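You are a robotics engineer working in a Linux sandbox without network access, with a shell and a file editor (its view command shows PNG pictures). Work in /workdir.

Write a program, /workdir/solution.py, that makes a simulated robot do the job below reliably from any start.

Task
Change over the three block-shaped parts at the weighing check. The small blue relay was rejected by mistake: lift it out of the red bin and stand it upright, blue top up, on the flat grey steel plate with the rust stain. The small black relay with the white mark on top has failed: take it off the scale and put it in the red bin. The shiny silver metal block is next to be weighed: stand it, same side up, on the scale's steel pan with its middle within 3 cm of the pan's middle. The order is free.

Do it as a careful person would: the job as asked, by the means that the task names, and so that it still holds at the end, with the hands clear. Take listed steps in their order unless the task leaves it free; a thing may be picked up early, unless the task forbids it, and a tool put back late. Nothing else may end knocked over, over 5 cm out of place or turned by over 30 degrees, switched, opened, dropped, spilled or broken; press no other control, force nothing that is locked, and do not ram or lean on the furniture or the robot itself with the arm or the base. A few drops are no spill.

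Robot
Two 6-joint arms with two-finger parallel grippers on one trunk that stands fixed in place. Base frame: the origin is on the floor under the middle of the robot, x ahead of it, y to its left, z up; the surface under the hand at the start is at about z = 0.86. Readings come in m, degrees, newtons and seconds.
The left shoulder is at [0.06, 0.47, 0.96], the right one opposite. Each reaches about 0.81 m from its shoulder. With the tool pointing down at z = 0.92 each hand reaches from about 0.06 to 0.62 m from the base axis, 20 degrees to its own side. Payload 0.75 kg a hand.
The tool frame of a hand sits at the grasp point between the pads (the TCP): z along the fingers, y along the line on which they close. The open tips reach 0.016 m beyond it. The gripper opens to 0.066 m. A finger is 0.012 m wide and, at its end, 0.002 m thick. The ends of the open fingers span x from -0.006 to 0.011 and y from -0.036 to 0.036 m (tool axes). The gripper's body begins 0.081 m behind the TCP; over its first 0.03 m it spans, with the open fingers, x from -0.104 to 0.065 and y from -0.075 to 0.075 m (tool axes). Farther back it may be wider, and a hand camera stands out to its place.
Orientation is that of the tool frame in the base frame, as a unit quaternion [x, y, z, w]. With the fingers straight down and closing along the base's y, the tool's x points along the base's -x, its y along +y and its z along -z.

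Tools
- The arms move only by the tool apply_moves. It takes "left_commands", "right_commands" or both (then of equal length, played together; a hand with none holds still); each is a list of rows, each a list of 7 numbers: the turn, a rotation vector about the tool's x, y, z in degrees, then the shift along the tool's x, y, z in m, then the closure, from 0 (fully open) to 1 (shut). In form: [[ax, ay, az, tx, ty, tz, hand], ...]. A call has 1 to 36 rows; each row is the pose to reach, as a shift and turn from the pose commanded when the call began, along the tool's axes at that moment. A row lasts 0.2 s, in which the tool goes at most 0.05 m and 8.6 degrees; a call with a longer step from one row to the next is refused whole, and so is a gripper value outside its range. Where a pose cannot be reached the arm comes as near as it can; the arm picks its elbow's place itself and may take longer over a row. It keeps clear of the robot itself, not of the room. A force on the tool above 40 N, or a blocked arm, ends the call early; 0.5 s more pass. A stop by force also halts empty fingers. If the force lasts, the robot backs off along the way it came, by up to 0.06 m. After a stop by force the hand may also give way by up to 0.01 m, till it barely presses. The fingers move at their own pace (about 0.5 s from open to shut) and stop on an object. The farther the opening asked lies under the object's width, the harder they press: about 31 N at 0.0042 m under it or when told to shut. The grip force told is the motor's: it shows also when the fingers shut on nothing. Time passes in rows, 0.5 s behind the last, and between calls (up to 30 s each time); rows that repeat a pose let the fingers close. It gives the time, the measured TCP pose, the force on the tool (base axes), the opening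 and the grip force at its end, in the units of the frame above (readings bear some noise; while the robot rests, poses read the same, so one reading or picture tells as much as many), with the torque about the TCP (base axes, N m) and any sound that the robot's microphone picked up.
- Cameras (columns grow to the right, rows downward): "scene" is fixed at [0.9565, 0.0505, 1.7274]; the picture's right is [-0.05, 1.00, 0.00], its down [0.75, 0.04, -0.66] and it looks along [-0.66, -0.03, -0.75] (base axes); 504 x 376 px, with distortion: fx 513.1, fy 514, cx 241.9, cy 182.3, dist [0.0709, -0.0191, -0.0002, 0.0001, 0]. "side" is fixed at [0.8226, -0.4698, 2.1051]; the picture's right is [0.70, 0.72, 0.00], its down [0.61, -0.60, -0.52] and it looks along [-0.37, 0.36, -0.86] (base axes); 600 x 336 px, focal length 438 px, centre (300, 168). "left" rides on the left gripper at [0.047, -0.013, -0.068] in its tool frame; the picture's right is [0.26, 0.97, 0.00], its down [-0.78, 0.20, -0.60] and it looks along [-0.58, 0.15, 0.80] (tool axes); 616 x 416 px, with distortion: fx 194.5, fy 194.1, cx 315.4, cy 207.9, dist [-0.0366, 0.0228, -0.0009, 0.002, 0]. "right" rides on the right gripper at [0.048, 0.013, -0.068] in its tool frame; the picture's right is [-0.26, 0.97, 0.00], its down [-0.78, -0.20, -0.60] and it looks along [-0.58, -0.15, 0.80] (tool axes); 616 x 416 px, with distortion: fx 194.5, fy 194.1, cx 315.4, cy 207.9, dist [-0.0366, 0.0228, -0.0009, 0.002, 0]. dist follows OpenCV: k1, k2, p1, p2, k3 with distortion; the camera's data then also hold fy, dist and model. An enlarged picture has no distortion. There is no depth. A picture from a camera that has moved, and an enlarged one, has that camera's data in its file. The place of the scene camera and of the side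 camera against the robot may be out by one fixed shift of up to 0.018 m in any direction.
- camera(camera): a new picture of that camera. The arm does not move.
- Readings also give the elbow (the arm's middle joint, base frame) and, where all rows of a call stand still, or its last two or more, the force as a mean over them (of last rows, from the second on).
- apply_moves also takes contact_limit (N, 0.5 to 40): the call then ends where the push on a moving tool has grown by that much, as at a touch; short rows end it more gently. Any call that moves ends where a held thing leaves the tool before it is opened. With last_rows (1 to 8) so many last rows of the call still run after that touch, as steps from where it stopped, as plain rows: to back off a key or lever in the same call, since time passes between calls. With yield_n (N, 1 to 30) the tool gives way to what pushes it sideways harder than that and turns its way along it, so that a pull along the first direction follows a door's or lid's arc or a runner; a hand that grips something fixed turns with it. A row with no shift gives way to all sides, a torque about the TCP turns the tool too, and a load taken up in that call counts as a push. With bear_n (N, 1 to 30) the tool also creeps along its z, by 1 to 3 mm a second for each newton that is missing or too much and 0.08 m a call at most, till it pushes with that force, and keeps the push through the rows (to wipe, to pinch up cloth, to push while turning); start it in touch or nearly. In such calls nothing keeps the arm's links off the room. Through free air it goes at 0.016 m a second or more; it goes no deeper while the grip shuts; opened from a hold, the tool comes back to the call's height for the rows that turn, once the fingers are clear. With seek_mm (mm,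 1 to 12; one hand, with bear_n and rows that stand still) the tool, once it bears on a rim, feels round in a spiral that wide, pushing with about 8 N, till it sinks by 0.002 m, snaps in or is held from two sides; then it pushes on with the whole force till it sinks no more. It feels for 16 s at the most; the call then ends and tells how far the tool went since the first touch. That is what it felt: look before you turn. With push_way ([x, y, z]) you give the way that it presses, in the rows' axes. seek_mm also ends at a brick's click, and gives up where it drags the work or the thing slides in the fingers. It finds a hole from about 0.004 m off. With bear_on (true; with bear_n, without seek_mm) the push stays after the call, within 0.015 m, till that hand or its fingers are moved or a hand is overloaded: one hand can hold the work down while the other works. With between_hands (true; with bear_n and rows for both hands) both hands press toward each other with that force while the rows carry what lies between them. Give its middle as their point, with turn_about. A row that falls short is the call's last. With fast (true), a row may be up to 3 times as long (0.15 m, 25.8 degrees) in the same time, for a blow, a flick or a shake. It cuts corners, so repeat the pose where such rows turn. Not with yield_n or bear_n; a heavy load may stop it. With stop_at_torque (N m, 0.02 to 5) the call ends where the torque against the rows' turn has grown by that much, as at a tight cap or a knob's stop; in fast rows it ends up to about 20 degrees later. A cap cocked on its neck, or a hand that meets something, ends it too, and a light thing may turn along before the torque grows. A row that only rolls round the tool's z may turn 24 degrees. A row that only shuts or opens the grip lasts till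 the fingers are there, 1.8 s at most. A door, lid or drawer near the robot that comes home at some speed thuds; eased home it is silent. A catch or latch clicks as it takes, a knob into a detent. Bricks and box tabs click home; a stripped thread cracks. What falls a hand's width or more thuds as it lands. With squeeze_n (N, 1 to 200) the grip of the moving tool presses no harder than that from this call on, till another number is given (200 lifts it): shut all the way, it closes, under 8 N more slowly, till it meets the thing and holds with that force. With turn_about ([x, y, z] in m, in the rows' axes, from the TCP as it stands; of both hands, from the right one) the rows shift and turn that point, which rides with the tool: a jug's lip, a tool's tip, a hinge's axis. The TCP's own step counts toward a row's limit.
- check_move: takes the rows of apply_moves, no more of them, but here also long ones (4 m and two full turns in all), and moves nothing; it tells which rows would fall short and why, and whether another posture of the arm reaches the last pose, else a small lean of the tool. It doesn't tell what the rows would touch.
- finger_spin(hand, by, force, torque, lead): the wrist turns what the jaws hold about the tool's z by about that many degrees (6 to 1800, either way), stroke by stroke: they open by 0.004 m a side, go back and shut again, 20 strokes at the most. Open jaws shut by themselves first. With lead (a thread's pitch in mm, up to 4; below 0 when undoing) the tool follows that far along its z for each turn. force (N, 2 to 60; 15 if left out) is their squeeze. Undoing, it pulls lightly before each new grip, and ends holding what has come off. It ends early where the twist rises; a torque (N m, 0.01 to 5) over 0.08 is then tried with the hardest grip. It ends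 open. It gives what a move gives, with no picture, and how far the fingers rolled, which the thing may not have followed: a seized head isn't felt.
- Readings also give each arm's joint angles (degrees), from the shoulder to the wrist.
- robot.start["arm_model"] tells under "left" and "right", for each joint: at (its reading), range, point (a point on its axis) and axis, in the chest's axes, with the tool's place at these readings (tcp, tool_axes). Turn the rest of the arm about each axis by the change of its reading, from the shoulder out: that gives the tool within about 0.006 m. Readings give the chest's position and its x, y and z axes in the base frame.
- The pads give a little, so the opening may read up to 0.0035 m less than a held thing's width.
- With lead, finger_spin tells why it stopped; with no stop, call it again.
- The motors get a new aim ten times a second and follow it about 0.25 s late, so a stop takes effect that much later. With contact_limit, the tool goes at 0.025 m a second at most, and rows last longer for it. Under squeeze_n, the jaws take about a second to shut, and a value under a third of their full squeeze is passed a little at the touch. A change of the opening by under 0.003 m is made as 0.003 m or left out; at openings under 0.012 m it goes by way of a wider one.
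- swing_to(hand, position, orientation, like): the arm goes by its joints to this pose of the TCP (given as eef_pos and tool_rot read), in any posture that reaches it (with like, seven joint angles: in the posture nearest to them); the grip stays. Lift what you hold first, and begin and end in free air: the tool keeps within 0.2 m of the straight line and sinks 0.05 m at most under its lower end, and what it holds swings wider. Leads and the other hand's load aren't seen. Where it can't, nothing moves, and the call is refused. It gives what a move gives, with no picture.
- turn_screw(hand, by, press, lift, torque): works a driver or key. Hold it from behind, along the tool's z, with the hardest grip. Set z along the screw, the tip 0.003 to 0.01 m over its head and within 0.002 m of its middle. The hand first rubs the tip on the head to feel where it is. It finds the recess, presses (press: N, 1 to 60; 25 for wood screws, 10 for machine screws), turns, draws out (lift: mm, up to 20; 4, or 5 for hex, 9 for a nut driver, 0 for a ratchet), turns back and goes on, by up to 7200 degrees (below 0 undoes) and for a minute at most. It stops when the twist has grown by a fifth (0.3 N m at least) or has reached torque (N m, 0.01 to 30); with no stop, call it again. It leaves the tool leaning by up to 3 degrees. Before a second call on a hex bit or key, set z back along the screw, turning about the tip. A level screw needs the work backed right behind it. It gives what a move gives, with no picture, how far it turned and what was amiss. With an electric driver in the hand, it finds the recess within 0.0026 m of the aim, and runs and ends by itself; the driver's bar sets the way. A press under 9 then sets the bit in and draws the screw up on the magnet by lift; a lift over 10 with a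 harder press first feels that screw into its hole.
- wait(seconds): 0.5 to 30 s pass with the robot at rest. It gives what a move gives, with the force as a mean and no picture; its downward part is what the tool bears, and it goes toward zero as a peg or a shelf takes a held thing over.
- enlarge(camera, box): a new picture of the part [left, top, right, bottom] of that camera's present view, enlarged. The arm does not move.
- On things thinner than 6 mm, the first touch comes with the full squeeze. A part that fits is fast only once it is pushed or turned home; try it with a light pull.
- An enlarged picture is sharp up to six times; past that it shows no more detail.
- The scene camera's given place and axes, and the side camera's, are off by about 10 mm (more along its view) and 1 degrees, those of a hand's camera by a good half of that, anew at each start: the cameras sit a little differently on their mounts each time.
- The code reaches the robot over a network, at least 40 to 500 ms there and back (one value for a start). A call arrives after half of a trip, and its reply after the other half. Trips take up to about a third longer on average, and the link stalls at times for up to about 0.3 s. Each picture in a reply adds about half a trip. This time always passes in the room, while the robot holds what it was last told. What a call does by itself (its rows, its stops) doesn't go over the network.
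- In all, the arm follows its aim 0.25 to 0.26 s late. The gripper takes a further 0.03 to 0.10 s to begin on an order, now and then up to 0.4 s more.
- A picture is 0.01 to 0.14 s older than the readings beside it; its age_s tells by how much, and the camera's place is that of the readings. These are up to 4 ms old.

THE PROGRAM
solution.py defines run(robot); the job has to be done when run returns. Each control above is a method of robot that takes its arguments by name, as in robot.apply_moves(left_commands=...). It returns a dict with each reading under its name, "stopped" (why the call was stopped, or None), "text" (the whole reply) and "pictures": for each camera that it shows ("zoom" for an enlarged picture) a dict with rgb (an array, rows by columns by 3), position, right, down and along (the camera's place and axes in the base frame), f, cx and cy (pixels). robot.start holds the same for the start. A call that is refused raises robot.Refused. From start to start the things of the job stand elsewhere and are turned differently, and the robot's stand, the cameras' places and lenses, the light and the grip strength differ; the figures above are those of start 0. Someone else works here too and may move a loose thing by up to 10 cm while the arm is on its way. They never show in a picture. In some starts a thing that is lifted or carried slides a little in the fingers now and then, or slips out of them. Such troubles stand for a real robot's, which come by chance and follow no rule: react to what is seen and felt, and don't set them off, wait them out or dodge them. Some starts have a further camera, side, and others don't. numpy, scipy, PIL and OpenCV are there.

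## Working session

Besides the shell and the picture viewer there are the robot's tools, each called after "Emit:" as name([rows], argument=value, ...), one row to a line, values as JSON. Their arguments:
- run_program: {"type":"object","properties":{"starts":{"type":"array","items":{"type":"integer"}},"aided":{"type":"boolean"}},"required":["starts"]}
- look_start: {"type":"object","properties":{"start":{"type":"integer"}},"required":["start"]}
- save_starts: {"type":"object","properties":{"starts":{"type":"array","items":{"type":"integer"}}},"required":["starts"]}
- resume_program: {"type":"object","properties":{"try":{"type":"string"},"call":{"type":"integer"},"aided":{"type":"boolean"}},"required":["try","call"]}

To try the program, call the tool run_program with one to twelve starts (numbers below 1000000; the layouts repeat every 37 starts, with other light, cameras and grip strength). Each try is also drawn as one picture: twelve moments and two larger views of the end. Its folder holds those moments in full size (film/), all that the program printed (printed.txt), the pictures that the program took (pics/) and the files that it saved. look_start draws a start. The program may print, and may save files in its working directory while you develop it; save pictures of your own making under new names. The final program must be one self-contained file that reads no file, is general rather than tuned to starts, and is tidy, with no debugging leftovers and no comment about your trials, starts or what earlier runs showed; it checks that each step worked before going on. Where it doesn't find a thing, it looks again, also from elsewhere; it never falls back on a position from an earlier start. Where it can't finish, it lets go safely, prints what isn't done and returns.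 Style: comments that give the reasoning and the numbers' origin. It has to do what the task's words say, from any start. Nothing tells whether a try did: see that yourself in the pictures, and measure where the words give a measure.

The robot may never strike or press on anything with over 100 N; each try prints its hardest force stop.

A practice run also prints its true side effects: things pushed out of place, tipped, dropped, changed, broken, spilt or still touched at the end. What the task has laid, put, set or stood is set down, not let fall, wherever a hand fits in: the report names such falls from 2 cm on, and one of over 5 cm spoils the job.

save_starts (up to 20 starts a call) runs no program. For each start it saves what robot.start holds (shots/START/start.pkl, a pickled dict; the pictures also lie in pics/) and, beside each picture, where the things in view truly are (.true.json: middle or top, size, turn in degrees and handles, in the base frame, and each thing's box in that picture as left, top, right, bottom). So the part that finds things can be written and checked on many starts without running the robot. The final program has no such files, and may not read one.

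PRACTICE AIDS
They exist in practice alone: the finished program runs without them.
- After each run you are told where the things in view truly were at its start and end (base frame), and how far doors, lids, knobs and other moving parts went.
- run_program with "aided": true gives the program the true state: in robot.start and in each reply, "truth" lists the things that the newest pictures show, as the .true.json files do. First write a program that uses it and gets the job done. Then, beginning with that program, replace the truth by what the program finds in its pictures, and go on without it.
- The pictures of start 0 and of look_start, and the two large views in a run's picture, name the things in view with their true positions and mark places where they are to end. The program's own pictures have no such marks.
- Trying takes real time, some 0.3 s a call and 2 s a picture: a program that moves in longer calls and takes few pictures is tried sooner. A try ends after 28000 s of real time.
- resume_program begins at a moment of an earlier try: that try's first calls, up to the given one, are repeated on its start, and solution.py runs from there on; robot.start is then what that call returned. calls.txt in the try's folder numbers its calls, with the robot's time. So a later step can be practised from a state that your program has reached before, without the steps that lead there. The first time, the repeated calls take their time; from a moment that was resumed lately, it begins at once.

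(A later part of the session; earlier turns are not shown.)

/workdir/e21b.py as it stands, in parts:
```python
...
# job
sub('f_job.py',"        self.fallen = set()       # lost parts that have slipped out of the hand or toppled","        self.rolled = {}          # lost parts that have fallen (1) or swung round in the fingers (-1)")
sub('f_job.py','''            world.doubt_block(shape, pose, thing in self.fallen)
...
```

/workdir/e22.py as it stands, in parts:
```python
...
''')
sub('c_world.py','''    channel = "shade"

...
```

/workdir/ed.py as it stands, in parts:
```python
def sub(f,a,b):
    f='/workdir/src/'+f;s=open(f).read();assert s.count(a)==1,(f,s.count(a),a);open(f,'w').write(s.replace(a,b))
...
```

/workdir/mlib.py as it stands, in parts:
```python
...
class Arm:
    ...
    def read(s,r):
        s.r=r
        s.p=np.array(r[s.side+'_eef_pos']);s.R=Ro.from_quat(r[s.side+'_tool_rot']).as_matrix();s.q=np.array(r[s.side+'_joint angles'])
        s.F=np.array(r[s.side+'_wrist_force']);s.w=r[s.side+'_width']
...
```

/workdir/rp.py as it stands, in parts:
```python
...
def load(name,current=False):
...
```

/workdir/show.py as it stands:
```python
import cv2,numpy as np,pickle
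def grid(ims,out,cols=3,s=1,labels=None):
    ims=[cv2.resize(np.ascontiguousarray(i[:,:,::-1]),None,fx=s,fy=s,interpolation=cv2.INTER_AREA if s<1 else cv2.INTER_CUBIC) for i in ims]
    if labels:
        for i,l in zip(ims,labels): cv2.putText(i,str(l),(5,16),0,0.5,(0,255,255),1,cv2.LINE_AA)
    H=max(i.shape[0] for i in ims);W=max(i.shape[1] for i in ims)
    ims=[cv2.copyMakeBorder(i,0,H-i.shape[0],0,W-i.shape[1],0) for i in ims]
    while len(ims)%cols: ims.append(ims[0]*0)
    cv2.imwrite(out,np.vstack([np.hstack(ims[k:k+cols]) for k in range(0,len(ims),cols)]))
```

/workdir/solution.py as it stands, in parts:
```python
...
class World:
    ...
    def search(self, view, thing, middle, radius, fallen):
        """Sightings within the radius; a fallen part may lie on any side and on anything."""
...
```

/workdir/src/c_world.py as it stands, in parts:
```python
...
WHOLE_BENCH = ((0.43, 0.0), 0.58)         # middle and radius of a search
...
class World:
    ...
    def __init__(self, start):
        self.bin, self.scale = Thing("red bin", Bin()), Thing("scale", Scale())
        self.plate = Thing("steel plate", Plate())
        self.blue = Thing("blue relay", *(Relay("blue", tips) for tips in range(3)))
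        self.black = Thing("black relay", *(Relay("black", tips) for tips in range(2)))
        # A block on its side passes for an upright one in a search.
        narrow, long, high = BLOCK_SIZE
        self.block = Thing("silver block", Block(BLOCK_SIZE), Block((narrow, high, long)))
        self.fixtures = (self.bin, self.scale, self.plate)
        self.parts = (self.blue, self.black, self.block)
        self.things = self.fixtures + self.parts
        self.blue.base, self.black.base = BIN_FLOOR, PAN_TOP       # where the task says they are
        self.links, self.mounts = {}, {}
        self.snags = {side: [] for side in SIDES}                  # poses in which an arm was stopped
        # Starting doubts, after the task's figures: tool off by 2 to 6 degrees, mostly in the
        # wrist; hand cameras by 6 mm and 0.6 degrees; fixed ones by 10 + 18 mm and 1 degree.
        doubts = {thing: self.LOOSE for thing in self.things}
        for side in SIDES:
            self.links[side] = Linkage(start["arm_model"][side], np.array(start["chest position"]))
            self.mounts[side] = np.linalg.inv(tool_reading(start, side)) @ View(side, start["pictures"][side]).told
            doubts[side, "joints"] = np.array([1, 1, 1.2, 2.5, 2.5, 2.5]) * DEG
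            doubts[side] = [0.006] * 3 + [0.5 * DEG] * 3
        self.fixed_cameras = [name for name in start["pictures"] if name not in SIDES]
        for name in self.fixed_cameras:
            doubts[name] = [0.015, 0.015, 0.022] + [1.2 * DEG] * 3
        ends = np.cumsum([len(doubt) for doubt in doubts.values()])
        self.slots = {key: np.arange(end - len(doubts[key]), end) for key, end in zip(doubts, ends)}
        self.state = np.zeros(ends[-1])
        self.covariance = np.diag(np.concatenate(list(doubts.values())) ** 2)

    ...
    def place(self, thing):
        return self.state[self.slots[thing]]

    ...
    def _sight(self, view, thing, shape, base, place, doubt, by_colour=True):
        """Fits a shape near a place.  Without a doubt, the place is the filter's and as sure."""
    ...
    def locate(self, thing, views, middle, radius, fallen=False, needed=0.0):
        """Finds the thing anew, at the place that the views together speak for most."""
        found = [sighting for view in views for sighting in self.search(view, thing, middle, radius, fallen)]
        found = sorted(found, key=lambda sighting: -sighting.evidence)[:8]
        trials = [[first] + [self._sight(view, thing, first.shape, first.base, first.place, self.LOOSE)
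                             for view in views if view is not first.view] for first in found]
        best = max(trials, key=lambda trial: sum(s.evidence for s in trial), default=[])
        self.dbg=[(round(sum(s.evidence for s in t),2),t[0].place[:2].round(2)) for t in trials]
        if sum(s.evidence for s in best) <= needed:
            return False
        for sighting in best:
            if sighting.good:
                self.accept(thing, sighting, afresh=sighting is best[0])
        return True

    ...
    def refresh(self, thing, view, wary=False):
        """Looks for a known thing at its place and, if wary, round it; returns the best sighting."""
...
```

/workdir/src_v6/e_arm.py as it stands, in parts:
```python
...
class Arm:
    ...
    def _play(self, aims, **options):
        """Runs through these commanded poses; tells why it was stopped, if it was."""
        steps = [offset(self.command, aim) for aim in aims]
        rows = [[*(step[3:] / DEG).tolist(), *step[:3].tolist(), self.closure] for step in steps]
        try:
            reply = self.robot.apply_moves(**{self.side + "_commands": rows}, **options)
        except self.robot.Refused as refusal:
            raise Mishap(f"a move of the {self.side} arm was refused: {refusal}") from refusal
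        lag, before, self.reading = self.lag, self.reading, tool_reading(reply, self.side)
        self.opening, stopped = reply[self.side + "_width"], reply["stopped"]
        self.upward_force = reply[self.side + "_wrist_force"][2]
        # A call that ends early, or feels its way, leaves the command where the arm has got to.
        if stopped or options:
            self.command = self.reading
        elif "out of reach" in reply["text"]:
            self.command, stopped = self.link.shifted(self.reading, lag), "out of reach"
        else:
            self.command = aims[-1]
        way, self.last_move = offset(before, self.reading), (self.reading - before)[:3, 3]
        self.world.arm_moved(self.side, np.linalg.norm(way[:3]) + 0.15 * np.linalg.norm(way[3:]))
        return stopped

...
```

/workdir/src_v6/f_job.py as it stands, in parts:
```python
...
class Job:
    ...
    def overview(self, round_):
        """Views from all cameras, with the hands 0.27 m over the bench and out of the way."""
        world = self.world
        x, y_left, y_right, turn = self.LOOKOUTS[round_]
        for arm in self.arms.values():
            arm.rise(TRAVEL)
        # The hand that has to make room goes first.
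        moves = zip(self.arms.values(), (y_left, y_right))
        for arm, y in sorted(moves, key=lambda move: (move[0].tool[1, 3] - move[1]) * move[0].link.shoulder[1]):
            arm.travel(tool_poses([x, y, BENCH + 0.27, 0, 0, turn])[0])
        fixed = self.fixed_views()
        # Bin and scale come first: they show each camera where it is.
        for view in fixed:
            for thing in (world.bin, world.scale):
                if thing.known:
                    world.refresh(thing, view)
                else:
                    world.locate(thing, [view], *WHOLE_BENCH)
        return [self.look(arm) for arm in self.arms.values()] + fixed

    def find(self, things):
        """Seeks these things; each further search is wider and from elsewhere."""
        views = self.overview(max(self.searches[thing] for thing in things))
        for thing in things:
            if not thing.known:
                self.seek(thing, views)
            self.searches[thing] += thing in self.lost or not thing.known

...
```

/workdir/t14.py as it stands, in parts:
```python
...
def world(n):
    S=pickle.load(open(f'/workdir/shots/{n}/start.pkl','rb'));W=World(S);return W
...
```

```bash
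cd /workdir && sed -n 1,40p runs/044_start68/trace.txt | cut -c1-200; python3 - <<'E'
import pickle,numpy as np
S,LOG,OV=pickle.load(open('/workdir/runs/044_start68/log.pkl','rb'))
for c,n,k,r,p in LOG:
    if 12<=c<=34:
        t=r.get('truth') or [];t=t['things'] if isinstance(t,dict) else t
        x=[(x['name'][:6],np.round(np.array(x['centre'])*1000).astype(int).tolist(),x['yaw']) for x in t if 'bin' in x['name'] or 'billet' in x['name']]
        print(c,n[:5],r.get('time_s'),r.get('right_eef_pos'),r.get('right_tool_rot'),r.get('right_wrist_force'),x)
E
```

```text
  0 FIND ['red bin', 'scale', 'steel plate', 'blue relay', 'black relay', 'silver block']
  4   afresh red bin scene 0.58 (578,108,89) z860
  4  locate red bin True (578,108,89) z860 [(0.12, (57, 12))]
  4   afresh scale scene 0.95 (468,-172,-1) z860
  4  locate scale True (468,-172,-1) z860 [(0.6, (48, -18))]
  4   refresh red bin side False m0.29 c1.00 s0.80 (560,98,89) z860
  5  mount left True [ 6.5  2.6 -4.5]
  7  mount right True [-3.  -0.5 -5.7]
  8   afresh steel plate side 0.80 (292,298,72) z860
  8  locate steel plate True (297,299,71) z860 [(0.88, (28, 30)), (0.87, (28, 30)), (0.86, (28, 30))]
  8   afresh blue relay left 0.80 (461,148,2) z864
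  8  locate blue relay True (459,148,1) z864 [(0.09, (46, 15)), (0.07, (46, 15)), (0.01, (46, 15))]
  8   afresh black relay scene 0.94 (388,-236,22) z910
  8  locate black relay True (388,-235,22) z910 [(0.42, (39, -24)), (0.42, (39, -24)), (0.42, (39, -23)), (0.42, (39, -24)), (0.42, (39, -24))]
  8   afresh silver block left 0.55 (269,128,21) z860
  8  locate silver block True (268,127,21) z860 [(0.27, (27, 13)), (0.27, (27, 13)), (0.27, (27, 13)), (0.0, (66, 54))]
  8 TAKE silver block right (268,127,21) z860 w42 tilt-30 h28 yaw111 cost[inf, 103.5, 4.1]
 16   refresh silver block right True m0.64 c1.00 s1.00 (269,130,21) z860
 20   refresh silver block right True m0.69 c1.00 s0.95 (270,131,21) z860
 22   fingers 0 -> 40.9 25.2
 22   GAUGE True 0.0409 [42. 54. 46.] 0 [0. 0. 1.]
 22 DELIVER silver block right (array([ 451., -161.,  910.]), 135, np.float64(1.9))
 34   touch [11.3, 0.0] dz 3.5 Fz [3.1, 10.1, 6.4]
 38   refresh silver block right True m0.76 c1.00 s1.00 (455,-163,46) z910
 38 TAKE black relay right (388,-232,22) z910 w27 tilt0 h27 yaw22 cost[inf, 103.5]
 45   refresh black relay right False m0.04 c0.00 s1.00 (389,-232,22) z910
 45 MISHAP the black relay is not where it was
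 45 FIND ['black relay']
 50   refresh red bin side False m0.05 c1.00 s0.73 (541,110,89) z860
 51   refresh red bin left False m0.43 c1.00 s0.56 (541,110,89) z860
 53   afresh red bin left 0.93 (501,150,2) z860
 53  locate red bin True (503,149,1) z860 [(0.94, (50, 15)), (0.94, (50, 15)), (0.91, (52, 15)), (0.9, (52, 15)), (-0.06, (54, 11))]
 53  RECONSIDER red bin [0.48, 0.36, 0.13] (503,149,1) z860
 54   afresh black relay right 0.89 (388,-137,24) z910
 54  locate black relay True (387,-137,26) z910 [(0.38, (39, -14)), (0.38, (39, -14)), (0.38, (39, -14)), (0.1, (38, -15)), (-0.07, (39, -13)), (-0.08, (24, -5)), (-0.21, (28, -4)), (-0.39, (39, -13))
 54 TAKE blue relay left (458,152,2) z864 w27 tilt5 h33 yaw-88 cost[7.3, 104.4]
 62   refresh blue relay left True m0.85 c1.00 s1.00 (461,151,2) z864
 67   refresh blue relay left True m0.87 c1.00 s1.00 (461,151,2) z864
 68   fingers 0 -> 26.9 25.2
 68 DELIVER blue relay left (array([298., 302., 870.]), -90, np.float64(0.0))
12 apply 28.7 [0.2682, 0.1222, 1.0291] [0.771, -0.544, -0.247, -0.219] [-1.0, -4.0, 2.9] [('red re', [490, 150, 922], -90.0), ('billet', [263, 128, 883], -156.0)]
13 apply 30.3 [0.2686, 0.1245, 1.005] [0.776, -0.548, -0.242, -0.196] [-12.0, -22.7, -6.2] [('red re', [490, 150, 922], -90.0), ('billet', [263, 128, 883], -156.0)]
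14 apply 31.9 [0.2672, 0.1262, 0.9734] [0.776, -0.562, -0.231, -0.168] [-4.1, -7.8, 1.3] [('red re', [490, 150, 922], -90.0), ('billet', [263, 128, 883], -156.0)]
15 apply 33.5 [0.2668, 0.1262, 0.9518] [0.781, -0.562, -0.228, -0.147] [-12.1, -24.8, -4.6] [('red re', [490, 150, 922], -90.0), ('billet', [263, 128, 883], -156.0)]
16 camer None None None None [('red re', [490, 150, 922], -90.0), ('billet', [263, 128, 883], -156.0)]
17 apply 36.2 [0.2674, 0.1257, 0.9223] [0.781, -0.567, -0.225, -0.137] [2.3, 3.9, 5.6] [('red re', [490, 150, 922], -90.0), ('billet', [263, 128, 883], -156.0)]
18 apply 37.7 [0.2675, 0.1282, 0.8911] [0.78, -0.571, -0.225, -0.127] [-2.7, -5.3, 4.2] [('red re', [490, 150, 922], -90.0), ('billet', [263, 128, 883], -156.0)]
19 apply 38.8 [0.2695, 0.1288, 0.8844] [0.778, -0.572, -0.222, -0.134] [1.5, 2.5, 4.2] [('red re', [490, 150, 922], -90.0), ('billet', [263, 128, 883], -156.0)]
20 camer None None None None [('red re', [490, 150, 922], -90.0), ('billet', [263, 128, 883], -156.0)]
21 apply 40.8 [0.2676, 0.1293, 0.8884] [0.779, -0.571, -0.223, -0.131] [-12.1, -22.6, -1.2] [('red re', [490, 150, 922], -90.0), ('billet', [263, 128, 883], -156.0)]
22 apply 42.3 [0.2672, 0.1302, 0.8897] [0.78, -0.57, -0.224, -0.13] [5.6, 8.8, 6.3] [('red re', [490, 150, 922], -90.0), ('billet', [263, 128, 883], -156.0)]
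23 apply 44.3 [0.2663, 0.1286, 0.9022] [0.783, -0.568, -0.221, -0.126] [5.5, 11.2, -8.3] [('red re', [490, 150, 922], -90.0), ('billet', [263, 127, 895], -155.0)]
24 apply 45.5 [0.2654, 0.1298, 0.9128] [0.779, -0.568, -0.228, -0.136] [15.3, 30.4, -2.2] [('red re', [490, 150, 922], -90.0), ('billet', [262, 128, 906], -156.0)]
25 camer None None None None [('red re', [490, 150, 922], -90.0), ('billet', [261, 128, 905], -156.0)]
26 apply 48.9 [0.3157, 0.0533, 0.9492] [0.81, -0.524, -0.231, -0.122] [-0.7, 1.6, -10.5] [('red re', [496, 149, 922], -88.0), ('billet', [314, 51, 941], -149.0)]
27 apply 51.5 [0.372, -0.0376, 0.9681] [0.844, -0.47, -0.233, -0.108] [16.6, 16.2, -2.9] [('red re', [496, 149, 922], -88.0), ('billet', [373, -40, 959], -142.0)]
28 apply 54.1 [0.4302, -0.1354, 0.9723] [0.871, -0.41, -0.249, -0.103] [-12.8, -6.4, -6.4] [('red re', [496, 149, 922], -88.0), ('billet', [432, -138, 962], -134.0)]
29 apply 55.5 [0.4462, -0.1609, 0.9701] [0.879, -0.394, -0.252, -0.092] [-19.4, -9.3, -7.1] [('red re', [496, 149, 922], -88.0), ('billet', [449, -163, 959], -132.0)]
30 apply 56.7 [0.4456, -0.1618, 0.9623] [0.879, -0.395, -0.253, -0.089] [2.7, 1.5, 3.0] [('red re', [496, 149, 922], -88.0), ('billet', [448, -164, 951], -132.0)]
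31 camer None None None None [('red re', [496, 149, 922], -88.0), ('billet', [448, -164, 951], -132.0)]
32 apply 58.8 [0.4471, -0.1611, 0.9552] [0.877, -0.398, -0.253, -0.089] [3.7, 1.5, 3.1] [('red re', [496, 149, 922], -88.0), ('billet', [449, -163, 944], -132.0)]
33 apply 62.8 [0.4473, -0.1607, 0.9439] [0.877, -0.397, -0.254, -0.093] [7.6, 1.8, 10.1] [('red re', [496, 149, 922], -88.0), ('billet', [450, -163, 933], -132.0)]
34 apply 66.7 [0.4473, -0.1607, 0.9439] [0.877, -0.397, -0.254, -0.093] [2.9, -0.1, 6.4] [('red re', [496, 149, 922], -88.0), ('billet', [450, -163, 933], -132.0)]
```

View /workdir/runs/043_start68/pics/036_side.png

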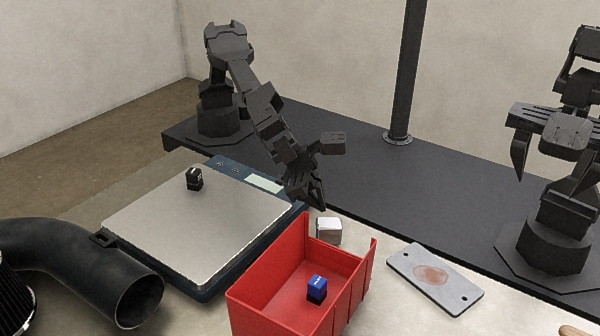

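```bash
cd /workdir && cp final_v1.py solution.py
cat t26.py; grep -hE '^ +[3-8]  locate red bin' runs/*/trace.txt | wc -l; grep -E '^ +[3-8]  locate (red bin|scale)' runs/*/trace.txt | python3 -c "
import sys,re
for l in sys.stdin:
    m=re.search(r'\((-?\d+),(-?\d+),(-?\d+)\)',l)
    if 'False' in l or abs(int(m[3]))>6: print(l.strip()[:170])
"; grep -E 'afresh (red bin|scale) scene' runs/0[234]*/trace.txt | awk '{print $(NF-2), $4, $1}' | sort -n | head -12; ls shots | wc -l; ls shots/0 shots/0/pics
```

```text
import sys,glob,time;from rp import *
from show import grid
# first search replayed with the current program: errors and evidence
runs=[r for r in sorted(glob.glob('/workdir/runs/0[23]*')) if r.split('/')[-1][:3]>='021' and os.path.exists(r+'/log.pkl')]
for run in runs[int(sys.argv[1])::2]:
    G,F,End,LOG=load(os.path.basename(run),True);T={}
    for l in [(0,0,0,F.start)]+LOG[:8]:
        t=l[3].get('truth') or [];t=t['things'] if isinstance(t,dict) else t
        for x in t:
            n={'red reject bin':'bin','parts scale pan':'scale','bare steel backing plate':'plate','billet alloy block':'block'}.get(x['name'])
            if x['name']=='skirted relay': n='blue' if x['centre'][2]<0.9 else 'black'
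            if n: T[n]=np.array(x.get('centre',x.get('top'))[:2])
    if len(T)<6: continue
    J=G['Job'](G['Spy'](F));W=J.world;ev={}
    G['hook'](G['World'],'locate',lambda W,r,th,*a,**k:ev.__setitem__(th,W.dbg))
    fixed=[];G['hook'](G['Job'],'fixed_views',lambda J,r:fixed.extend(r))
    G['World'].reconsider=lambda *a:None
    try: J.find(list(W.things))
    except (End,AssertionError,KeyError) as e: print(os.path.basename(run),repr(e));continue
    out=[]
    for n in('bin','scale','plate','blue','black','block'):
        th=getattr(W,n);e=ev.get(th,[]);good=max([a for a,p in e if np.linalg.norm(p-T[n])<0.05*(1+(n in('bin','scale')))*.6],default=-9);bad=max([a for a,p in e if np.linalg.norm(p-T[n])>0.05],default=-9)
        out.append('%s %s %.2f/%s'%(n,'%2.0f'%(np.linalg.norm(W.place(th)[:2]-T[n])*1000) if th.known else '--',good,'%.2f'%bad if bad>-9 else ''))
    print(os.path.basename(run).replace('start',''),len(W.fixed_cameras),' '.join(out),flush=True)

123
runs/032_start272/trace.txt:  3  locate red bin False (0,0,0) z860 []
runs/044_start68/trace.txt:  4  locate red bin True (578,108,89) z860 [(0.12, (57, 12))]
0.58 red runs/044_start68/trace.txt:
0.62 red runs/031_start263/trace.txt:
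0.62 scale runs/027_start225/trace.txt:
0.63 red runs/027_start228/trace.txt:
0.64 red runs/022_start118/trace.txt:
0.64 red runs/023_start118/trace.txt:
0.64 red runs/024_start118/trace.txt:
0.64 red runs/026_start118/trace.txt:
0.67 red runs/032_start269/trace.txt:
0.68 red runs/036_start415/trace.txt:
0.69 red runs/027_start225/trace.txt:
0.69 red runs/034_start237/trace.txt:
20
shots/0:
pics
start.pkl

shots/0/pics:
000_left.json
000_left.png
000_left.true.json
000_right.json
000_right.png
000_right.true.json
000_scene.json
000_scene.png
000_scene.true.json
000_side.json
000_side.png
000_side.true.json
```

Emit:
save_starts(starts=[1000,1001,1002,1003,1004,1005,1006,1007,1008,1009,1010,1011,1012,1013,1014,1015,1016,1017,1018,1019])

```text
shots/1000: start.pkl, pics/000_scene.true.json, pics/000_right.true.json, pics/000_left.true.json, pics/000_side.true.json
shots/1001: start.pkl, pics/000_scene.true.json, pics/000_right.true.json, pics/000_left.true.json, pics/000_side.true.json
shots/1002: start.pkl, pics/000_scene.true.json, pics/000_right.true.json, pics/000_left.true.json, pics/000_side.true.json
shots/1003: start.pkl, pics/000_scene.true.json, pics/000_right.true.json, pics/000_left.true.json, pics/000_side.true.json
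shots/1004: start.pkl, pics/000_scene.true.json, pics/000_right.true.json, pics/000_left.true.json, pics/000_side.true.json
shots/1005: start.pkl, pics/000_scene.true.json, pics/000_right.true.json, pics/000_left.true.json, pics/000_side.true.json
shots/1006: start.pkl, pics/000_scene.true.json, pics/000_right.true.json, pics/000_left.true.json, pics/000_side.true.json
shots/1007: start.pkl, pics/000_scene.true.json, pics/000_right.true.json, pics/000_left.true.json, pics/000_side.true.json
shots/1008: start.pkl, pics/000_scene.true.json, pics/000_right.true.json, pics/000_left.true.json, pics/000_side.true.json
shots/1009: start.pkl, pics/000_scene.true.json, pics/000_right.true.json, pics/000_left.true.json, pics/000_side.true.json
shots/1010: start.pkl, pics/000_scene.true.json, pics/000_right.true.json, pics/000_left.true.json, pics/000_side.true.json
shots/1011: start.pkl, pics/000_scene.true.json, pics/000_right.true.json, pics/000_left.true.json, pics/000_side.true.json
shots/1012: start.pkl, pics/000_scene.true.json, pics/000_right.true.json, pics/000_left.true.json, pics/000_side.true.json
shots/1013: start.pkl, pics/000_scene.true.json, pics/000_right.true.json, pics/000_left.true.json, pics/000_side.true.json
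shots/1014: start.pkl, pics/000_scene.true.json, pics/000_right.true.json, pics/000_left.true.json, pics/000_side.true.json
shots/1015: start.pkl, pics/000_scene.true.json, pics/000_right.true.json, pics/000_left.true.json, pics/000_side.true.json
shots/1016: start.pkl, pics/000_scene.true.json, pics/000_right.true.json, pics/000_left.true.json, pics/000_side.true.json
shots/1017: start.pkl, pics/000_scene.true.json, pics/000_right.true.json, pics/000_left.true.json, pics/000_side.true.json
shots/1018: start.pkl, pics/000_scene.true.json, pics/000_right.true.json, pics/000_left.true.json, pics/000_side.true.json
shots/1019: start.pkl, pics/000_scene.true.json, pics/000_right.true.json, pics/000_left.true.json, pics/000_side.true.json
```

```bash
cd /workdir && cat rp.py; head -c 700 shots/0/pics/000_scene.true.json; python3 - <<'E'
import pickle
s=pickle.load(open('/workdir/shots/1000/start.pkl','rb'));print(s.keys(),s['pictures'].keys())
E
```

```text
import sys,pickle,glob,cv2,os,numpy as np
# replays a logged run through the run's own program (or the current one); extra code may hook in
def load(name,current=False):
    run=os.path.abspath(glob.glob(f'/workdir/runs/{name}*')[0]);S,LOG,OV=pickle.load(open(run+'/log.pkl','rb'))
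    os.makedirs('/tmp/rp%d'%os.getpid(),exist_ok=True);os.chdir('/tmp/rp%d'%os.getpid())
    G={};exec(open('/workdir/solution.py' if current else run+'/solution.py').read(),G)
    class End(BaseException): pass
    class Fake:
        start=S;i=0;stop=10**9
        class Refused(Exception): pass
        def __getattr__(s,n):
            def g(**k):
                if s.i>=min(len(LOG),s.stop): raise End
                c,m,kk,r,p=LOG[s.i];s.i+=1;assert m==n,(c,m,n)
                return dict(r,pictures={a:{c:(cv2.imdecode(d,1) if c=='rgb' else d) for c,d in b.items()} for a,b in p.items()})
            return g
    return G,Fake(),End,LOG
{"time_s": 0.0, "things": [{"name": "skirted relay", "centre": [0.45, 0.15, 0.887], "size": [0.028, 0.028, 0.046], "yaw": -90.0, "tilt": 0, "foot_top_z": [0.864, 0.91], "box": [300, 260, 319, 285]}, {"name": "bare steel backing plate", "centre": [0.262, 0.349, 0.865], "size": [0.17, 0.09, 0.01], "yaw": -89.0, "tilt": 0, "foot_top_z": [0.86, 0.87], "box": [355, 186, 444, 222]}, {"name": "skirted relay", "centre": [0.361, -0.171, 0.933], "size": [0.028, 0.028, 0.046], "yaw": -13.0, "tilt": 0, "foot_top_z": [0.91, 0.956], "box": [132, 201, 154, 229]}, {"name": "red reject bin", "centre": [0.49, 0.15, 0.922], "size": [0.15, 0.235, 0.125], "yaw": -90.0, "tilt": 0, "foot_top_z": [0.86, 0.985], "hadict_keys(['stopped', 'text', 'time_s', 'left_eef_pos', 'left_tool_rot', 'left_wrist_force', 'left_wrist_torque', 'left_width', 'left_grasp_force', 'left_joint angles', 'left_elbow', 'right_eef_pos', 'right_tool_rot', 'right_wrist_force', 'right_wrist_torque', 'right_width', 'right_grasp_force', 'right_joint angles', 'right_elbow', 'chest position', 'chest axes', 'pictures', 'arm_model']) dict_keys(['scene', 'right', 'left', 'side'])
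```

Emit:
save_starts(starts=[1020,1021,1022,1023,1024,1025,1026,1027,1028,1029,1030,1031,1032,1033,1034,1035,1036,1037,1038,1039])

```text
shots/1020: start.pkl, pics/000_scene.true.json, pics/000_right.true.json, pics/000_left.true.json, pics/000_side.true.json
shots/1021: start.pkl, pics/000_scene.true.json, pics/000_right.true.json, pics/000_left.true.json, pics/000_side.true.json
shots/1022: start.pkl, pics/000_scene.true.json, pics/000_right.true.json, pics/000_left.true.json, pics/000_side.true.json
shots/1023: start.pkl, pics/000_scene.true.json, pics/000_right.true.json, pics/000_left.true.json, pics/000_side.true.json
shots/1024: start.pkl, pics/000_scene.true.json, pics/000_right.true.json, pics/000_left.true.json, pics/000_side.true.json
shots/1025: start.pkl, pics/000_scene.true.json, pics/000_right.true.json, pics/000_left.true.json, pics/000_side.true.json
shots/1026: start.pkl, pics/000_scene.true.json, pics/000_right.true.json, pics/000_left.true.json, pics/000_side.true.json
shots/1027: start.pkl, pics/000_scene.true.json, pics/000_right.true.json, pics/000_left.true.json, pics/000_side.true.json
shots/1028: start.pkl, pics/000_scene.true.json, pics/000_right.true.json, pics/000_left.true.json, pics/000_side.true.json
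shots/1029: start.pkl, pics/000_scene.true.json, pics/000_right.true.json, pics/000_left.true.json, pics/000_side.true.json
shots/1030: start.pkl, pics/000_scene.true.json, pics/000_right.true.json, pics/000_left.true.json, pics/000_side.true.json
shots/1031: start.pkl, pics/000_scene.true.json, pics/000_right.true.json, pics/000_left.true.json, pics/000_side.true.json
shots/1032: start.pkl, pics/000_scene.true.json, pics/000_right.true.json, pics/000_left.true.json, pics/000_side.true.json
shots/1033: start.pkl, pics/000_scene.true.json, pics/000_right.true.json, pics/000_left.true.json, pics/000_side.true.json
shots/1034: start.pkl, pics/000_scene.true.json, pics/000_right.true.json, pics/000_left.true.json, pics/000_side.true.json
shots/1035: start.pkl, pics/000_scene.true.json, pics/000_right.true.json, pics/000_left.true.json, pics/000_side.true.json
shots/1036: start.pkl, pics/000_scene.true.json, pics/000_right.true.json, pics/000_left.true.json, pics/000_side.true.json
shots/1037: start.pkl, pics/000_scene.true.json, pics/000_right.true.json, pics/000_left.true.json, pics/000_side.true.json
shots/1038: start.pkl, pics/000_scene.true.json, pics/000_right.true.json, pics/000_left.true.json, pics/000_side.true.json
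shots/1039: start.pkl, pics/000_scene.true.json, pics/000_right.true.json, pics/000_left.true.json, pics/000_side.true.json
```

Emit:
save_starts(starts=[1040,1041,1042,1043,1044,1045,1046,1047,1048,1049,1050,1051,1052,1053,1054,1055,1056,1057,1058,1059])

```text
shots/1040: start.pkl, pics/000_scene.true.json, pics/000_right.true.json, pics/000_left.true.json, pics/000_side.true.json
shots/1041: start.pkl, pics/000_scene.true.json, pics/000_right.true.json, pics/000_left.true.json, pics/000_side.true.json
shots/1042: start.pkl, pics/000_scene.true.json, pics/000_right.true.json, pics/000_left.true.json, pics/000_side.true.json
shots/1043: start.pkl, pics/000_scene.true.json, pics/000_right.true.json, pics/000_left.true.json, pics/000_side.true.json
shots/1044: start.pkl, pics/000_scene.true.json, pics/000_right.true.json, pics/000_left.true.json, pics/000_side.true.json
shots/1045: start.pkl, pics/000_scene.true.json, pics/000_right.true.json, pics/000_left.true.json, pics/000_side.true.json
shots/1046: start.pkl, pics/000_scene.true.json, pics/000_right.true.json, pics/000_left.true.json, pics/000_side.true.json
shots/1047: start.pkl, pics/000_scene.true.json, pics/000_right.true.json, pics/000_left.true.json, pics/000_side.true.json
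shots/1048: start.pkl, pics/000_scene.true.json, pics/000_right.true.json, pics/000_left.true.json, pics/000_side.true.json
shots/1049: start.pkl, pics/000_scene.true.json, pics/000_right.true.json, pics/000_left.true.json, pics/000_side.true.json
shots/1050: start.pkl, pics/000_scene.true.json, pics/000_right.true.json, pics/000_left.true.json, pics/000_side.true.json
shots/1051: start.pkl, pics/000_scene.true.json, pics/000_right.true.json, pics/000_left.true.json, pics/000_side.true.json
shots/1052: start.pkl, pics/000_scene.true.json, pics/000_right.true.json, pics/000_left.true.json, pics/000_side.true.json
shots/1053: start.pkl, pics/000_scene.true.json, pics/000_right.true.json, pics/000_left.true.json, pics/000_side.true.json
shots/1054: start.pkl, pics/000_scene.true.json, pics/000_right.true.json, pics/000_left.true.json, pics/000_side.true.json
shots/1055: start.pkl, pics/000_scene.true.json, pics/000_right.true.json, pics/000_left.true.json, pics/000_side.true.json
shots/1056: start.pkl, pics/000_scene.true.json, pics/000_right.true.json, pics/000_left.true.json, pics/000_side.true.json
shots/1057: start.pkl, pics/000_scene.true.json, pics/000_right.true.json, pics/000_left.true.json, pics/000_side.true.json
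shots/1058: start.pkl, pics/000_scene.true.json, pics/000_right.true.json, pics/000_left.true.json, pics/000_side.true.json
shots/1059: start.pkl, pics/000_scene.true.json, pics/000_right.true.json, pics/000_left.true.json, pics/000_side.true.json
```

Emit:
save_starts(starts=[1060,1061,1062,1063,1064,1065,1066,1067,1068,1069,1070,1071,1072,1073,1074,1075,1076,1077,1078,1079])

```text
shots/1060: start.pkl, pics/000_scene.true.json, pics/000_right.true.json, pics/000_left.true.json, pics/000_side.true.json
shots/1061: start.pkl, pics/000_scene.true.json, pics/000_right.true.json, pics/000_left.true.json, pics/000_side.true.json
shots/1062: start.pkl, pics/000_scene.true.json, pics/000_right.true.json, pics/000_left.true.json, pics/000_side.true.json
shots/1063: start.pkl, pics/000_scene.true.json, pics/000_right.true.json, pics/000_left.true.json, pics/000_side.true.json
shots/1064: start.pkl, pics/000_scene.true.json, pics/000_right.true.json, pics/000_left.true.json, pics/000_side.true.json
shots/1065: start.pkl, pics/000_scene.true.json, pics/000_right.true.json, pics/000_left.true.json, pics/000_side.true.json
shots/1066: start.pkl, pics/000_scene.true.json, pics/000_right.true.json, pics/000_left.true.json, pics/000_side.true.json
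shots/1067: start.pkl, pics/000_scene.true.json, pics/000_right.true.json, pics/000_left.true.json, pics/000_side.true.json
shots/1068: start.pkl, pics/000_scene.true.json, pics/000_right.true.json, pics/000_left.true.json, pics/000_side.true.json
shots/1069: start.pkl, pics/000_scene.true.json, pics/000_right.true.json, pics/000_left.true.json, pics/000_side.true.json
shots/1070: start.pkl, pics/000_scene.true.json, pics/000_right.true.json, pics/000_left.true.json, pics/000_side.true.json
shots/1071: start.pkl, pics/000_scene.true.json, pics/000_right.true.json, pics/000_left.true.json, pics/000_side.true.json
shots/1072: start.pkl, pics/000_scene.true.json, pics/000_right.true.json, pics/000_left.true.json, pics/000_side.true.json
shots/1073: start.pkl, pics/000_scene.true.json, pics/000_right.true.json, pics/000_left.true.json, pics/000_side.true.json
shots/1074: start.pkl, pics/000_scene.true.json, pics/000_right.true.json, pics/000_left.true.json, pics/000_side.true.json
shots/1075: start.pkl, pics/000_scene.true.json, pics/000_right.true.json, pics/000_left.true.json, pics/000_side.true.json
shots/1076: start.pkl, pics/000_scene.true.json, pics/000_right.true.json, pics/000_left.true.json, pics/000_side.true.json
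shots/1077: start.pkl, pics/000_scene.true.json, pics/000_right.true.json, pics/000_left.true.json, pics/000_side.true.json
shots/1078: start.pkl, pics/000_scene.true.json, pics/000_right.true.json, pics/000_left.true.json, pics/000_side.true.json
shots/1079: start.pkl, pics/000_scene.true.json, pics/000_right.true.json, pics/000_left.true.json, pics/000_side.true.json
```

```bash
cd /workdir && cp -r src src_v7 && cat > e23.py <<'E'
from ed import *
sub('c_world.py','''        trials = [[first] + [self._sight(view, thing, first.shape, first.base, first.place, self.LOOSE)
''','''        # Until bin and scale have shown the cameras where they are, these disagree by some 30 mm.
        doubt = self.LOOSE * ((5, 5, 1) if thing in (self.bin, self.scale) else 1)
        trials = [[first] + [self._sight(view, thing, first.shape, first.base, first.place, doubt)
''')
sub('f_job.py','''        # Bin and scale come first: they show each camera where it is.
        for view in fixed:
            for thing in (world.bin, world.scale):
                if thing.known:
                    world.refresh(thing, view)
                else:
                    world.locate(thing, [view], *WHOLE_BENCH)
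''','''        for view, thing in itertools.product(fixed, (world.bin, world.scale)):
            if thing.known:
                world.refresh(thing, view)
''')
sub('c_world.py','''        self.fixtures = (self.bin, self.scale, self.plate)
''','''        # Things are sought in this order; bin and scale show each camera where it is.
        self.fixtures = (self.bin, self.scale, self.plate)
''')
E
python3 e23.py && cat > t41.py <<'E'
# first search offline: python3 t41.py SRC(dir) k n [noside] ; logs (lookout poses) and shots (start poses)
import sys,glob,time,pickle,os,cv2,numpy as np
src=''.join(open(f).read() for f in sorted(glob.glob(f'/workdir/{sys.argv[1]}/*.py')));G={};exec(src,G)
k,n=int(sys.argv[2]),int(sys.argv[3]);noside='noside' in sys.argv;only=[a[1:] for a in sys.argv if a[0]=='=']
import json
NAMES={'red reject bin':'bin','parts scale pan':'scale','bare steel backing plate':'plate','billet alloy block':'block'}
def truth(lists):
    T={}
    for t in lists:
        t=t['things'] if isinstance(t,dict) else t
        for x in t or []:
            m=NAMES.get(x['name'])
            if x['name']=='skirted relay': m='blue' if x['centre'][2]<0.9 else 'black'
            if m and m not in T: T[m]=np.array(x.get('centre',x.get('top'))[:2])
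    return T
def cases():
    seen=set()
    for run in sorted(glob.glob('/workdir/runs/0*')):
        b=os.path.basename(run)
        if b[:3]>='021' and os.path.exists(run+'/log.pkl') and b[9:] not in seen: seen.add(b[9:]);yield b.replace('start',''),run
    for s in sorted(glob.glob('/workdir/shots/*')): yield 's'+os.path.basename(s),s
dec=lambda p:{a:{c:(cv2.imdecode(d,1) if c=='rgb' else d) for c,d in b.items()} for a,b in p.items()}
G['Arm'].travel=lambda A,t:setattr(A,'reading',A.robot.readings[A.side]);G['Arm'].rise=lambda *a:None
ev={};_loc=G['World'].locate
def loc(W,th,*a,**kw): r=_loc(W,th,*a,**kw);ev[th]=W.dbg;return r
G['World'].locate=loc;G['World'].reconsider=lambda *a:None
for name,path in [c for c in cases() if not only or c[0] in only][k::n]:
    class R:
        def camera(s,camera): return {'pictures':{camera:pics[camera]}}
        def enlarge(s,camera,box): return {'pictures':{'zoom':zoom[camera]}}
    r=R();pics={};zoom={};r.readings={}
    if name[0]=='s':
        S=pickle.load(open(path+'/start.pkl','rb'));pics=dict(S['pictures']);zoom=pics;T=truth([json.load(open(f)) for f in glob.glob(path+'/pics/*.true.json')])
        r.readings={s:G['tool_reading'](S,s) for s in G['SIDES']}
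    else:
        S,LOG,OV=pickle.load(open(path+'/log.pkl','rb'));T=truth([S.get('truth')]+[l[3].get('truth') for l in LOG[:8]])
        for c,m,kk,rr,p in LOG[:12]:
            if 'right' in pics and 'left' in pics: break
            if m=='apply_moves': r.readings={s:G['tool_reading'](rr,s) for s in G['SIDES']}
            if m=='camera': pics.setdefault(kk['camera'],dec(p)[kk['camera']])
            if m=='enlarge': zoom[kk['camera']]=dec(p)['zoom']
    if noside or 'side' not in pics: S['pictures'].pop('side',None)
    if len(T)<6: continue
    r.start=S;J=G['Job'](r);W=J.world;ev.clear();t0=time.process_time()
    J.find(list(W.things));out=[]
    for m in('bin','scale','plate','blue','black','block'):
        th=getattr(W,m);e=ev.get(th,[]);big=m in('bin','scale');good=max([a for a,p in e if np.linalg.norm(p-T[m])<0.05],default=-9);bad=max([a for a,p in e if np.linalg.norm(p-T[m])>0.05],default=-9)
        err=np.linalg.norm(W.place(th)[:2]-T[m])*1000;wrong=th.known and (err>30 or big and abs(G['wrap'](W.place(th)[2]))>0.08)
        out.append('%s %s %.2f/%s'%(m,('WRONG' if wrong else '')+('%2.0f'%err if th.known else '--'),good,'%.2f'%bad if bad>-9 else ''))
    print(name,len(W.fixed_cameras),' '.join(out),'t%.0f'%(time.process_time()-t0),flush=True)
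E
export OMP_NUM_THREADS=1 OPENBLAS_NUM_THREADS=1; (python3 t41.py src 0 1 =044_68 =032_272 =s1000; python3 t41.py src 0 1 =044_68 noside) & (python3 t41.py src_v7 0 1 =044_68 =032_272 =s1000 | sed 's/^/old /'); wait
```

```text
032_272 1 bin  2 0.59/ scale  2 1.15/0.02 plate  1 0.52/ blue  1 0.14/ black  2 0.41/ block  1 0.13/0.00 t9
044_68 2 bin  9 1.19/-0.03 scale  7 1.64/0.10 plate  8 0.94/ blue  7 0.23/ black  7 0.41/ block  8 0.23/0.00 t12
old 032_272 1 bin  3 0.55/ scale  3 0.60/0.03 plate  2 0.52/ blue  1 0.14/ black  3 0.41/ block  2 0.14/0.00 t8
old 044_68 2 bin WRONG65 -9.00/0.12 scale  6 0.60/0.01 plate  6 0.88/ blue  7 0.07/ black  5 0.42/ block  5 0.27/0.00 t10
old s1000 2 bin  6 0.34/ scale  6 0.54/ plate  6 0.74/ blue  6 0.30/ black  6 0.39/ block  5 0.15/-0.00 t11
s1000 2 bin  7 1.31/-0.27 scale  7 1.68/-0.31 plate  7 0.73/ blue  7 0.30/ black  7 0.39/ block  7 0.16/-0.00 t13
044_68 1 bin  7 0.93/0.23 scale  5 1.22/-0.00 plate  6 0.47/ blue  7 0.12/ black  4 0.32/ block  4 0.14/0.00 t8
```

```bash
cd /workdir && ls && cat t41.py && diff -r src src_v7
```

```text
bl.py
build.py
ce.py
cfg.py
cs.py
cy.py
dev.py
ds
e10.py
e11.py
e12.py
e13.py
e14.py
e15.py
e16.py
e17.py
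e18.py
e19.py
e20.py
e21.py
e21b.py
e22.py
e23.py
ed.py
ef.py
exp.py
ff.py
final_v1.py
fr.py
fr2.py
fr3.py
fr4.py
fric.npy
gt.py
hooks.py
inj.py
inj2.py
inj4.py
inj5.py
inj6.py
inj7.py
inj8.py
inj_old.py
mkds.py
mkexp.py
mlib.py
mont.py
mv.py
mvd.py
noside.py
ov.py
pics
r1.py
raw.py
reg.pkl
reg2.pkl
rp.py
runs
shots
show.py
sl.py
slides.py
slides2.py
slip.py
sm.py
solution.py
src
src_v1
src_v2
src_v3
src_v4
src_v5
src_v6
src_v7
start0
t1.py
t10.py
t11.py
t12.py
t13.py
t14.py
t15.py
t16.py
t17.py
t18.py
t19.py
t2.py
t20.py
t21.py
t22.py
t23.py
t24.py
t25.py
t26.py
t27.py
t28.py
t29.py
t3.py
t30.py
t31.py
t32.py
t33.py
t34.py
t35.py
t36.py
t37.py
t38.py
t39.py
t4.py
t40.py
t41.py
t5.py
t6.py
t7.py
t8.py
t9.py
tb.py
tc.py
tt.py
tz.py
tz2.py
v
# first search offline: python3 t41.py SRC(dir) k n [noside] ; logs (lookout poses) and shots (start poses)
import sys,glob,time,pickle,os,cv2,numpy as np
src=''.join(open(f).read() for f in sorted(glob.glob(f'/workdir/{sys.argv[1]}/*.py')));G={};exec(src,G)
k,n=int(sys.argv[2]),int(sys.argv[3]);noside='noside' in sys.argv;only=[a[1:] for a in sys.argv if a[0]=='=']
import json
NAMES={'red reject bin':'bin','parts scale pan':'scale','bare steel backing plate':'plate','billet alloy block':'block'}
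def truth(lists):
    T={}
    for t in lists:
        t=t['things'] if isinstance(t,dict) else t
        for x in t or []:
            m=NAMES.get(x['name'])
            if x['name']=='skirted relay': m='blue' if x['centre'][2]<0.9 else 'black'
            if m and m not in T: T[m]=np.array(x.get('centre',x.get('top'))[:2])
    return T
def cases():
    seen=set()
    for run in sorted(glob.glob('/workdir/runs/0*')):
        b=os.path.basename(run)
        if b[:3]>='021' and os.path.exists(run+'/log.pkl') and b[9:] not in seen: seen.add(b[9:]);yield b.replace('start',''),run
    for s in sorted(glob.glob('/workdir/shots/*')): yield 's'+os.path.basename(s),s
dec=lambda p:{a:{c:(cv2.imdecode(d,1) if c=='rgb' else d) for c,d in b.items()} for a,b in p.items()}
G['Arm'].travel=lambda A,t:setattr(A,'reading',A.robot.readings[A.side]);G['Arm'].rise=lambda *a:None
ev={};_loc=G['World'].locate
def loc(W,th,*a,**kw): r=_loc(W,th,*a,**kw);ev[th]=W.dbg;return r
G['World'].locate=loc;G['World'].reconsider=lambda *a:None
for name,path in [c for c in cases() if not only or c[0] in only][k::n]:
    class R:
        def camera(s,camera): return {'pictures':{camera:pics[camera]}}
        def enlarge(s,camera,box): return {'pictures':{'zoom':zoom[camera]}}
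    r=R();pics={};zoom={};r.readings={}
    if name[0]=='s':
        S=pickle.load(open(path+'/start.pkl','rb'));pics=dict(S['pictures']);zoom=pics;T=truth([json.load(open(f)) for f in glob.glob(path+'/pics/*.true.json')])
        r.readings={s:G['tool_reading'](S,s) for s in G['SIDES']}
    else:
        S,LOG,OV=pickle.load(open(path+'/log.pkl','rb'));T=truth([S.get('truth')]+[l[3].get('truth') for l in LOG[:8]])
        for c,m,kk,rr,p in LOG[:12]:
            if 'right' in pics and 'left' in pics: break
            if m=='apply_moves': r.readings={s:G['tool_reading'](rr,s) for s in G['SIDES']}
            if m=='camera': pics.setdefault(kk['camera'],dec(p)[kk['camera']])
            if m=='enlarge': zoom[kk['camera']]=dec(p)['zoom']
    if noside or 'side' not in pics: S['pictures'].pop('side',None)
    if len(T)<6: continue
    r.start=S;J=G['Job'](r);W=J.world;ev.clear();t0=time.process_time()
    J.find(list(W.things));out=[]
    for m in('bin','scale','plate','blue','black','block'):
        th=getattr(W,m);e=ev.get(th,[]);big=m in('bin','scale');good=max([a for a,p in e if np.linalg.norm(p-T[m])<0.05],default=-9);bad=max([a for a,p in e if np.linalg.norm(p-T[m])>0.05],default=-9)
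        err=np.linalg.norm(W.place(th)[:2]-T[m])*1000;wrong=th.known and (err>30 or big and abs(G['wrap'](W.place(th)[2]))>0.08)
        out.append('%s %s %.2f/%s'%(m,('WRONG' if wrong else '')+('%2.0f'%err if th.known else '--'),good,'%.2f'%bad if bad>-9 else ''))
    print(name,len(W.fixed_cameras),' '.join(out),'t%.0f'%(time.process_time()-t0),flush=True)
diff -r src/c_world.py src_v7/c_world.py
276d275
<         # Things are sought in this order; bin and scale show each camera where it is.
476,478c475
<         # Until bin and scale have shown the cameras where they are, these disagree by some 30 mm.
<         doubt = self.LOOSE * ((5, 5, 1) if thing in (self.bin, self.scale) else 1)
<         trials = [[first] + [self._sight(view, thing, first.shape, first.base, first.place, doubt)
---
>         trials = [[first] + [self._sight(view, thing, first.shape, first.base, first.place, self.LOOSE)
diff -r src/f_job.py src_v7/f_job.py
55,57c55,61
<         for view, thing in itertools.product(fixed, (world.bin, world.scale)):
<             if thing.known:
<                 world.refresh(thing, view)
---
>         # Bin and scale come first: they show each camera where it is.
>         for view in fixed:
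>             for thing in (world.bin, world.scale):
>                 if thing.known:
>                     world.refresh(thing, view)
>                 else:
>                     world.locate(thing, [view], *WHOLE_BENCH)
```

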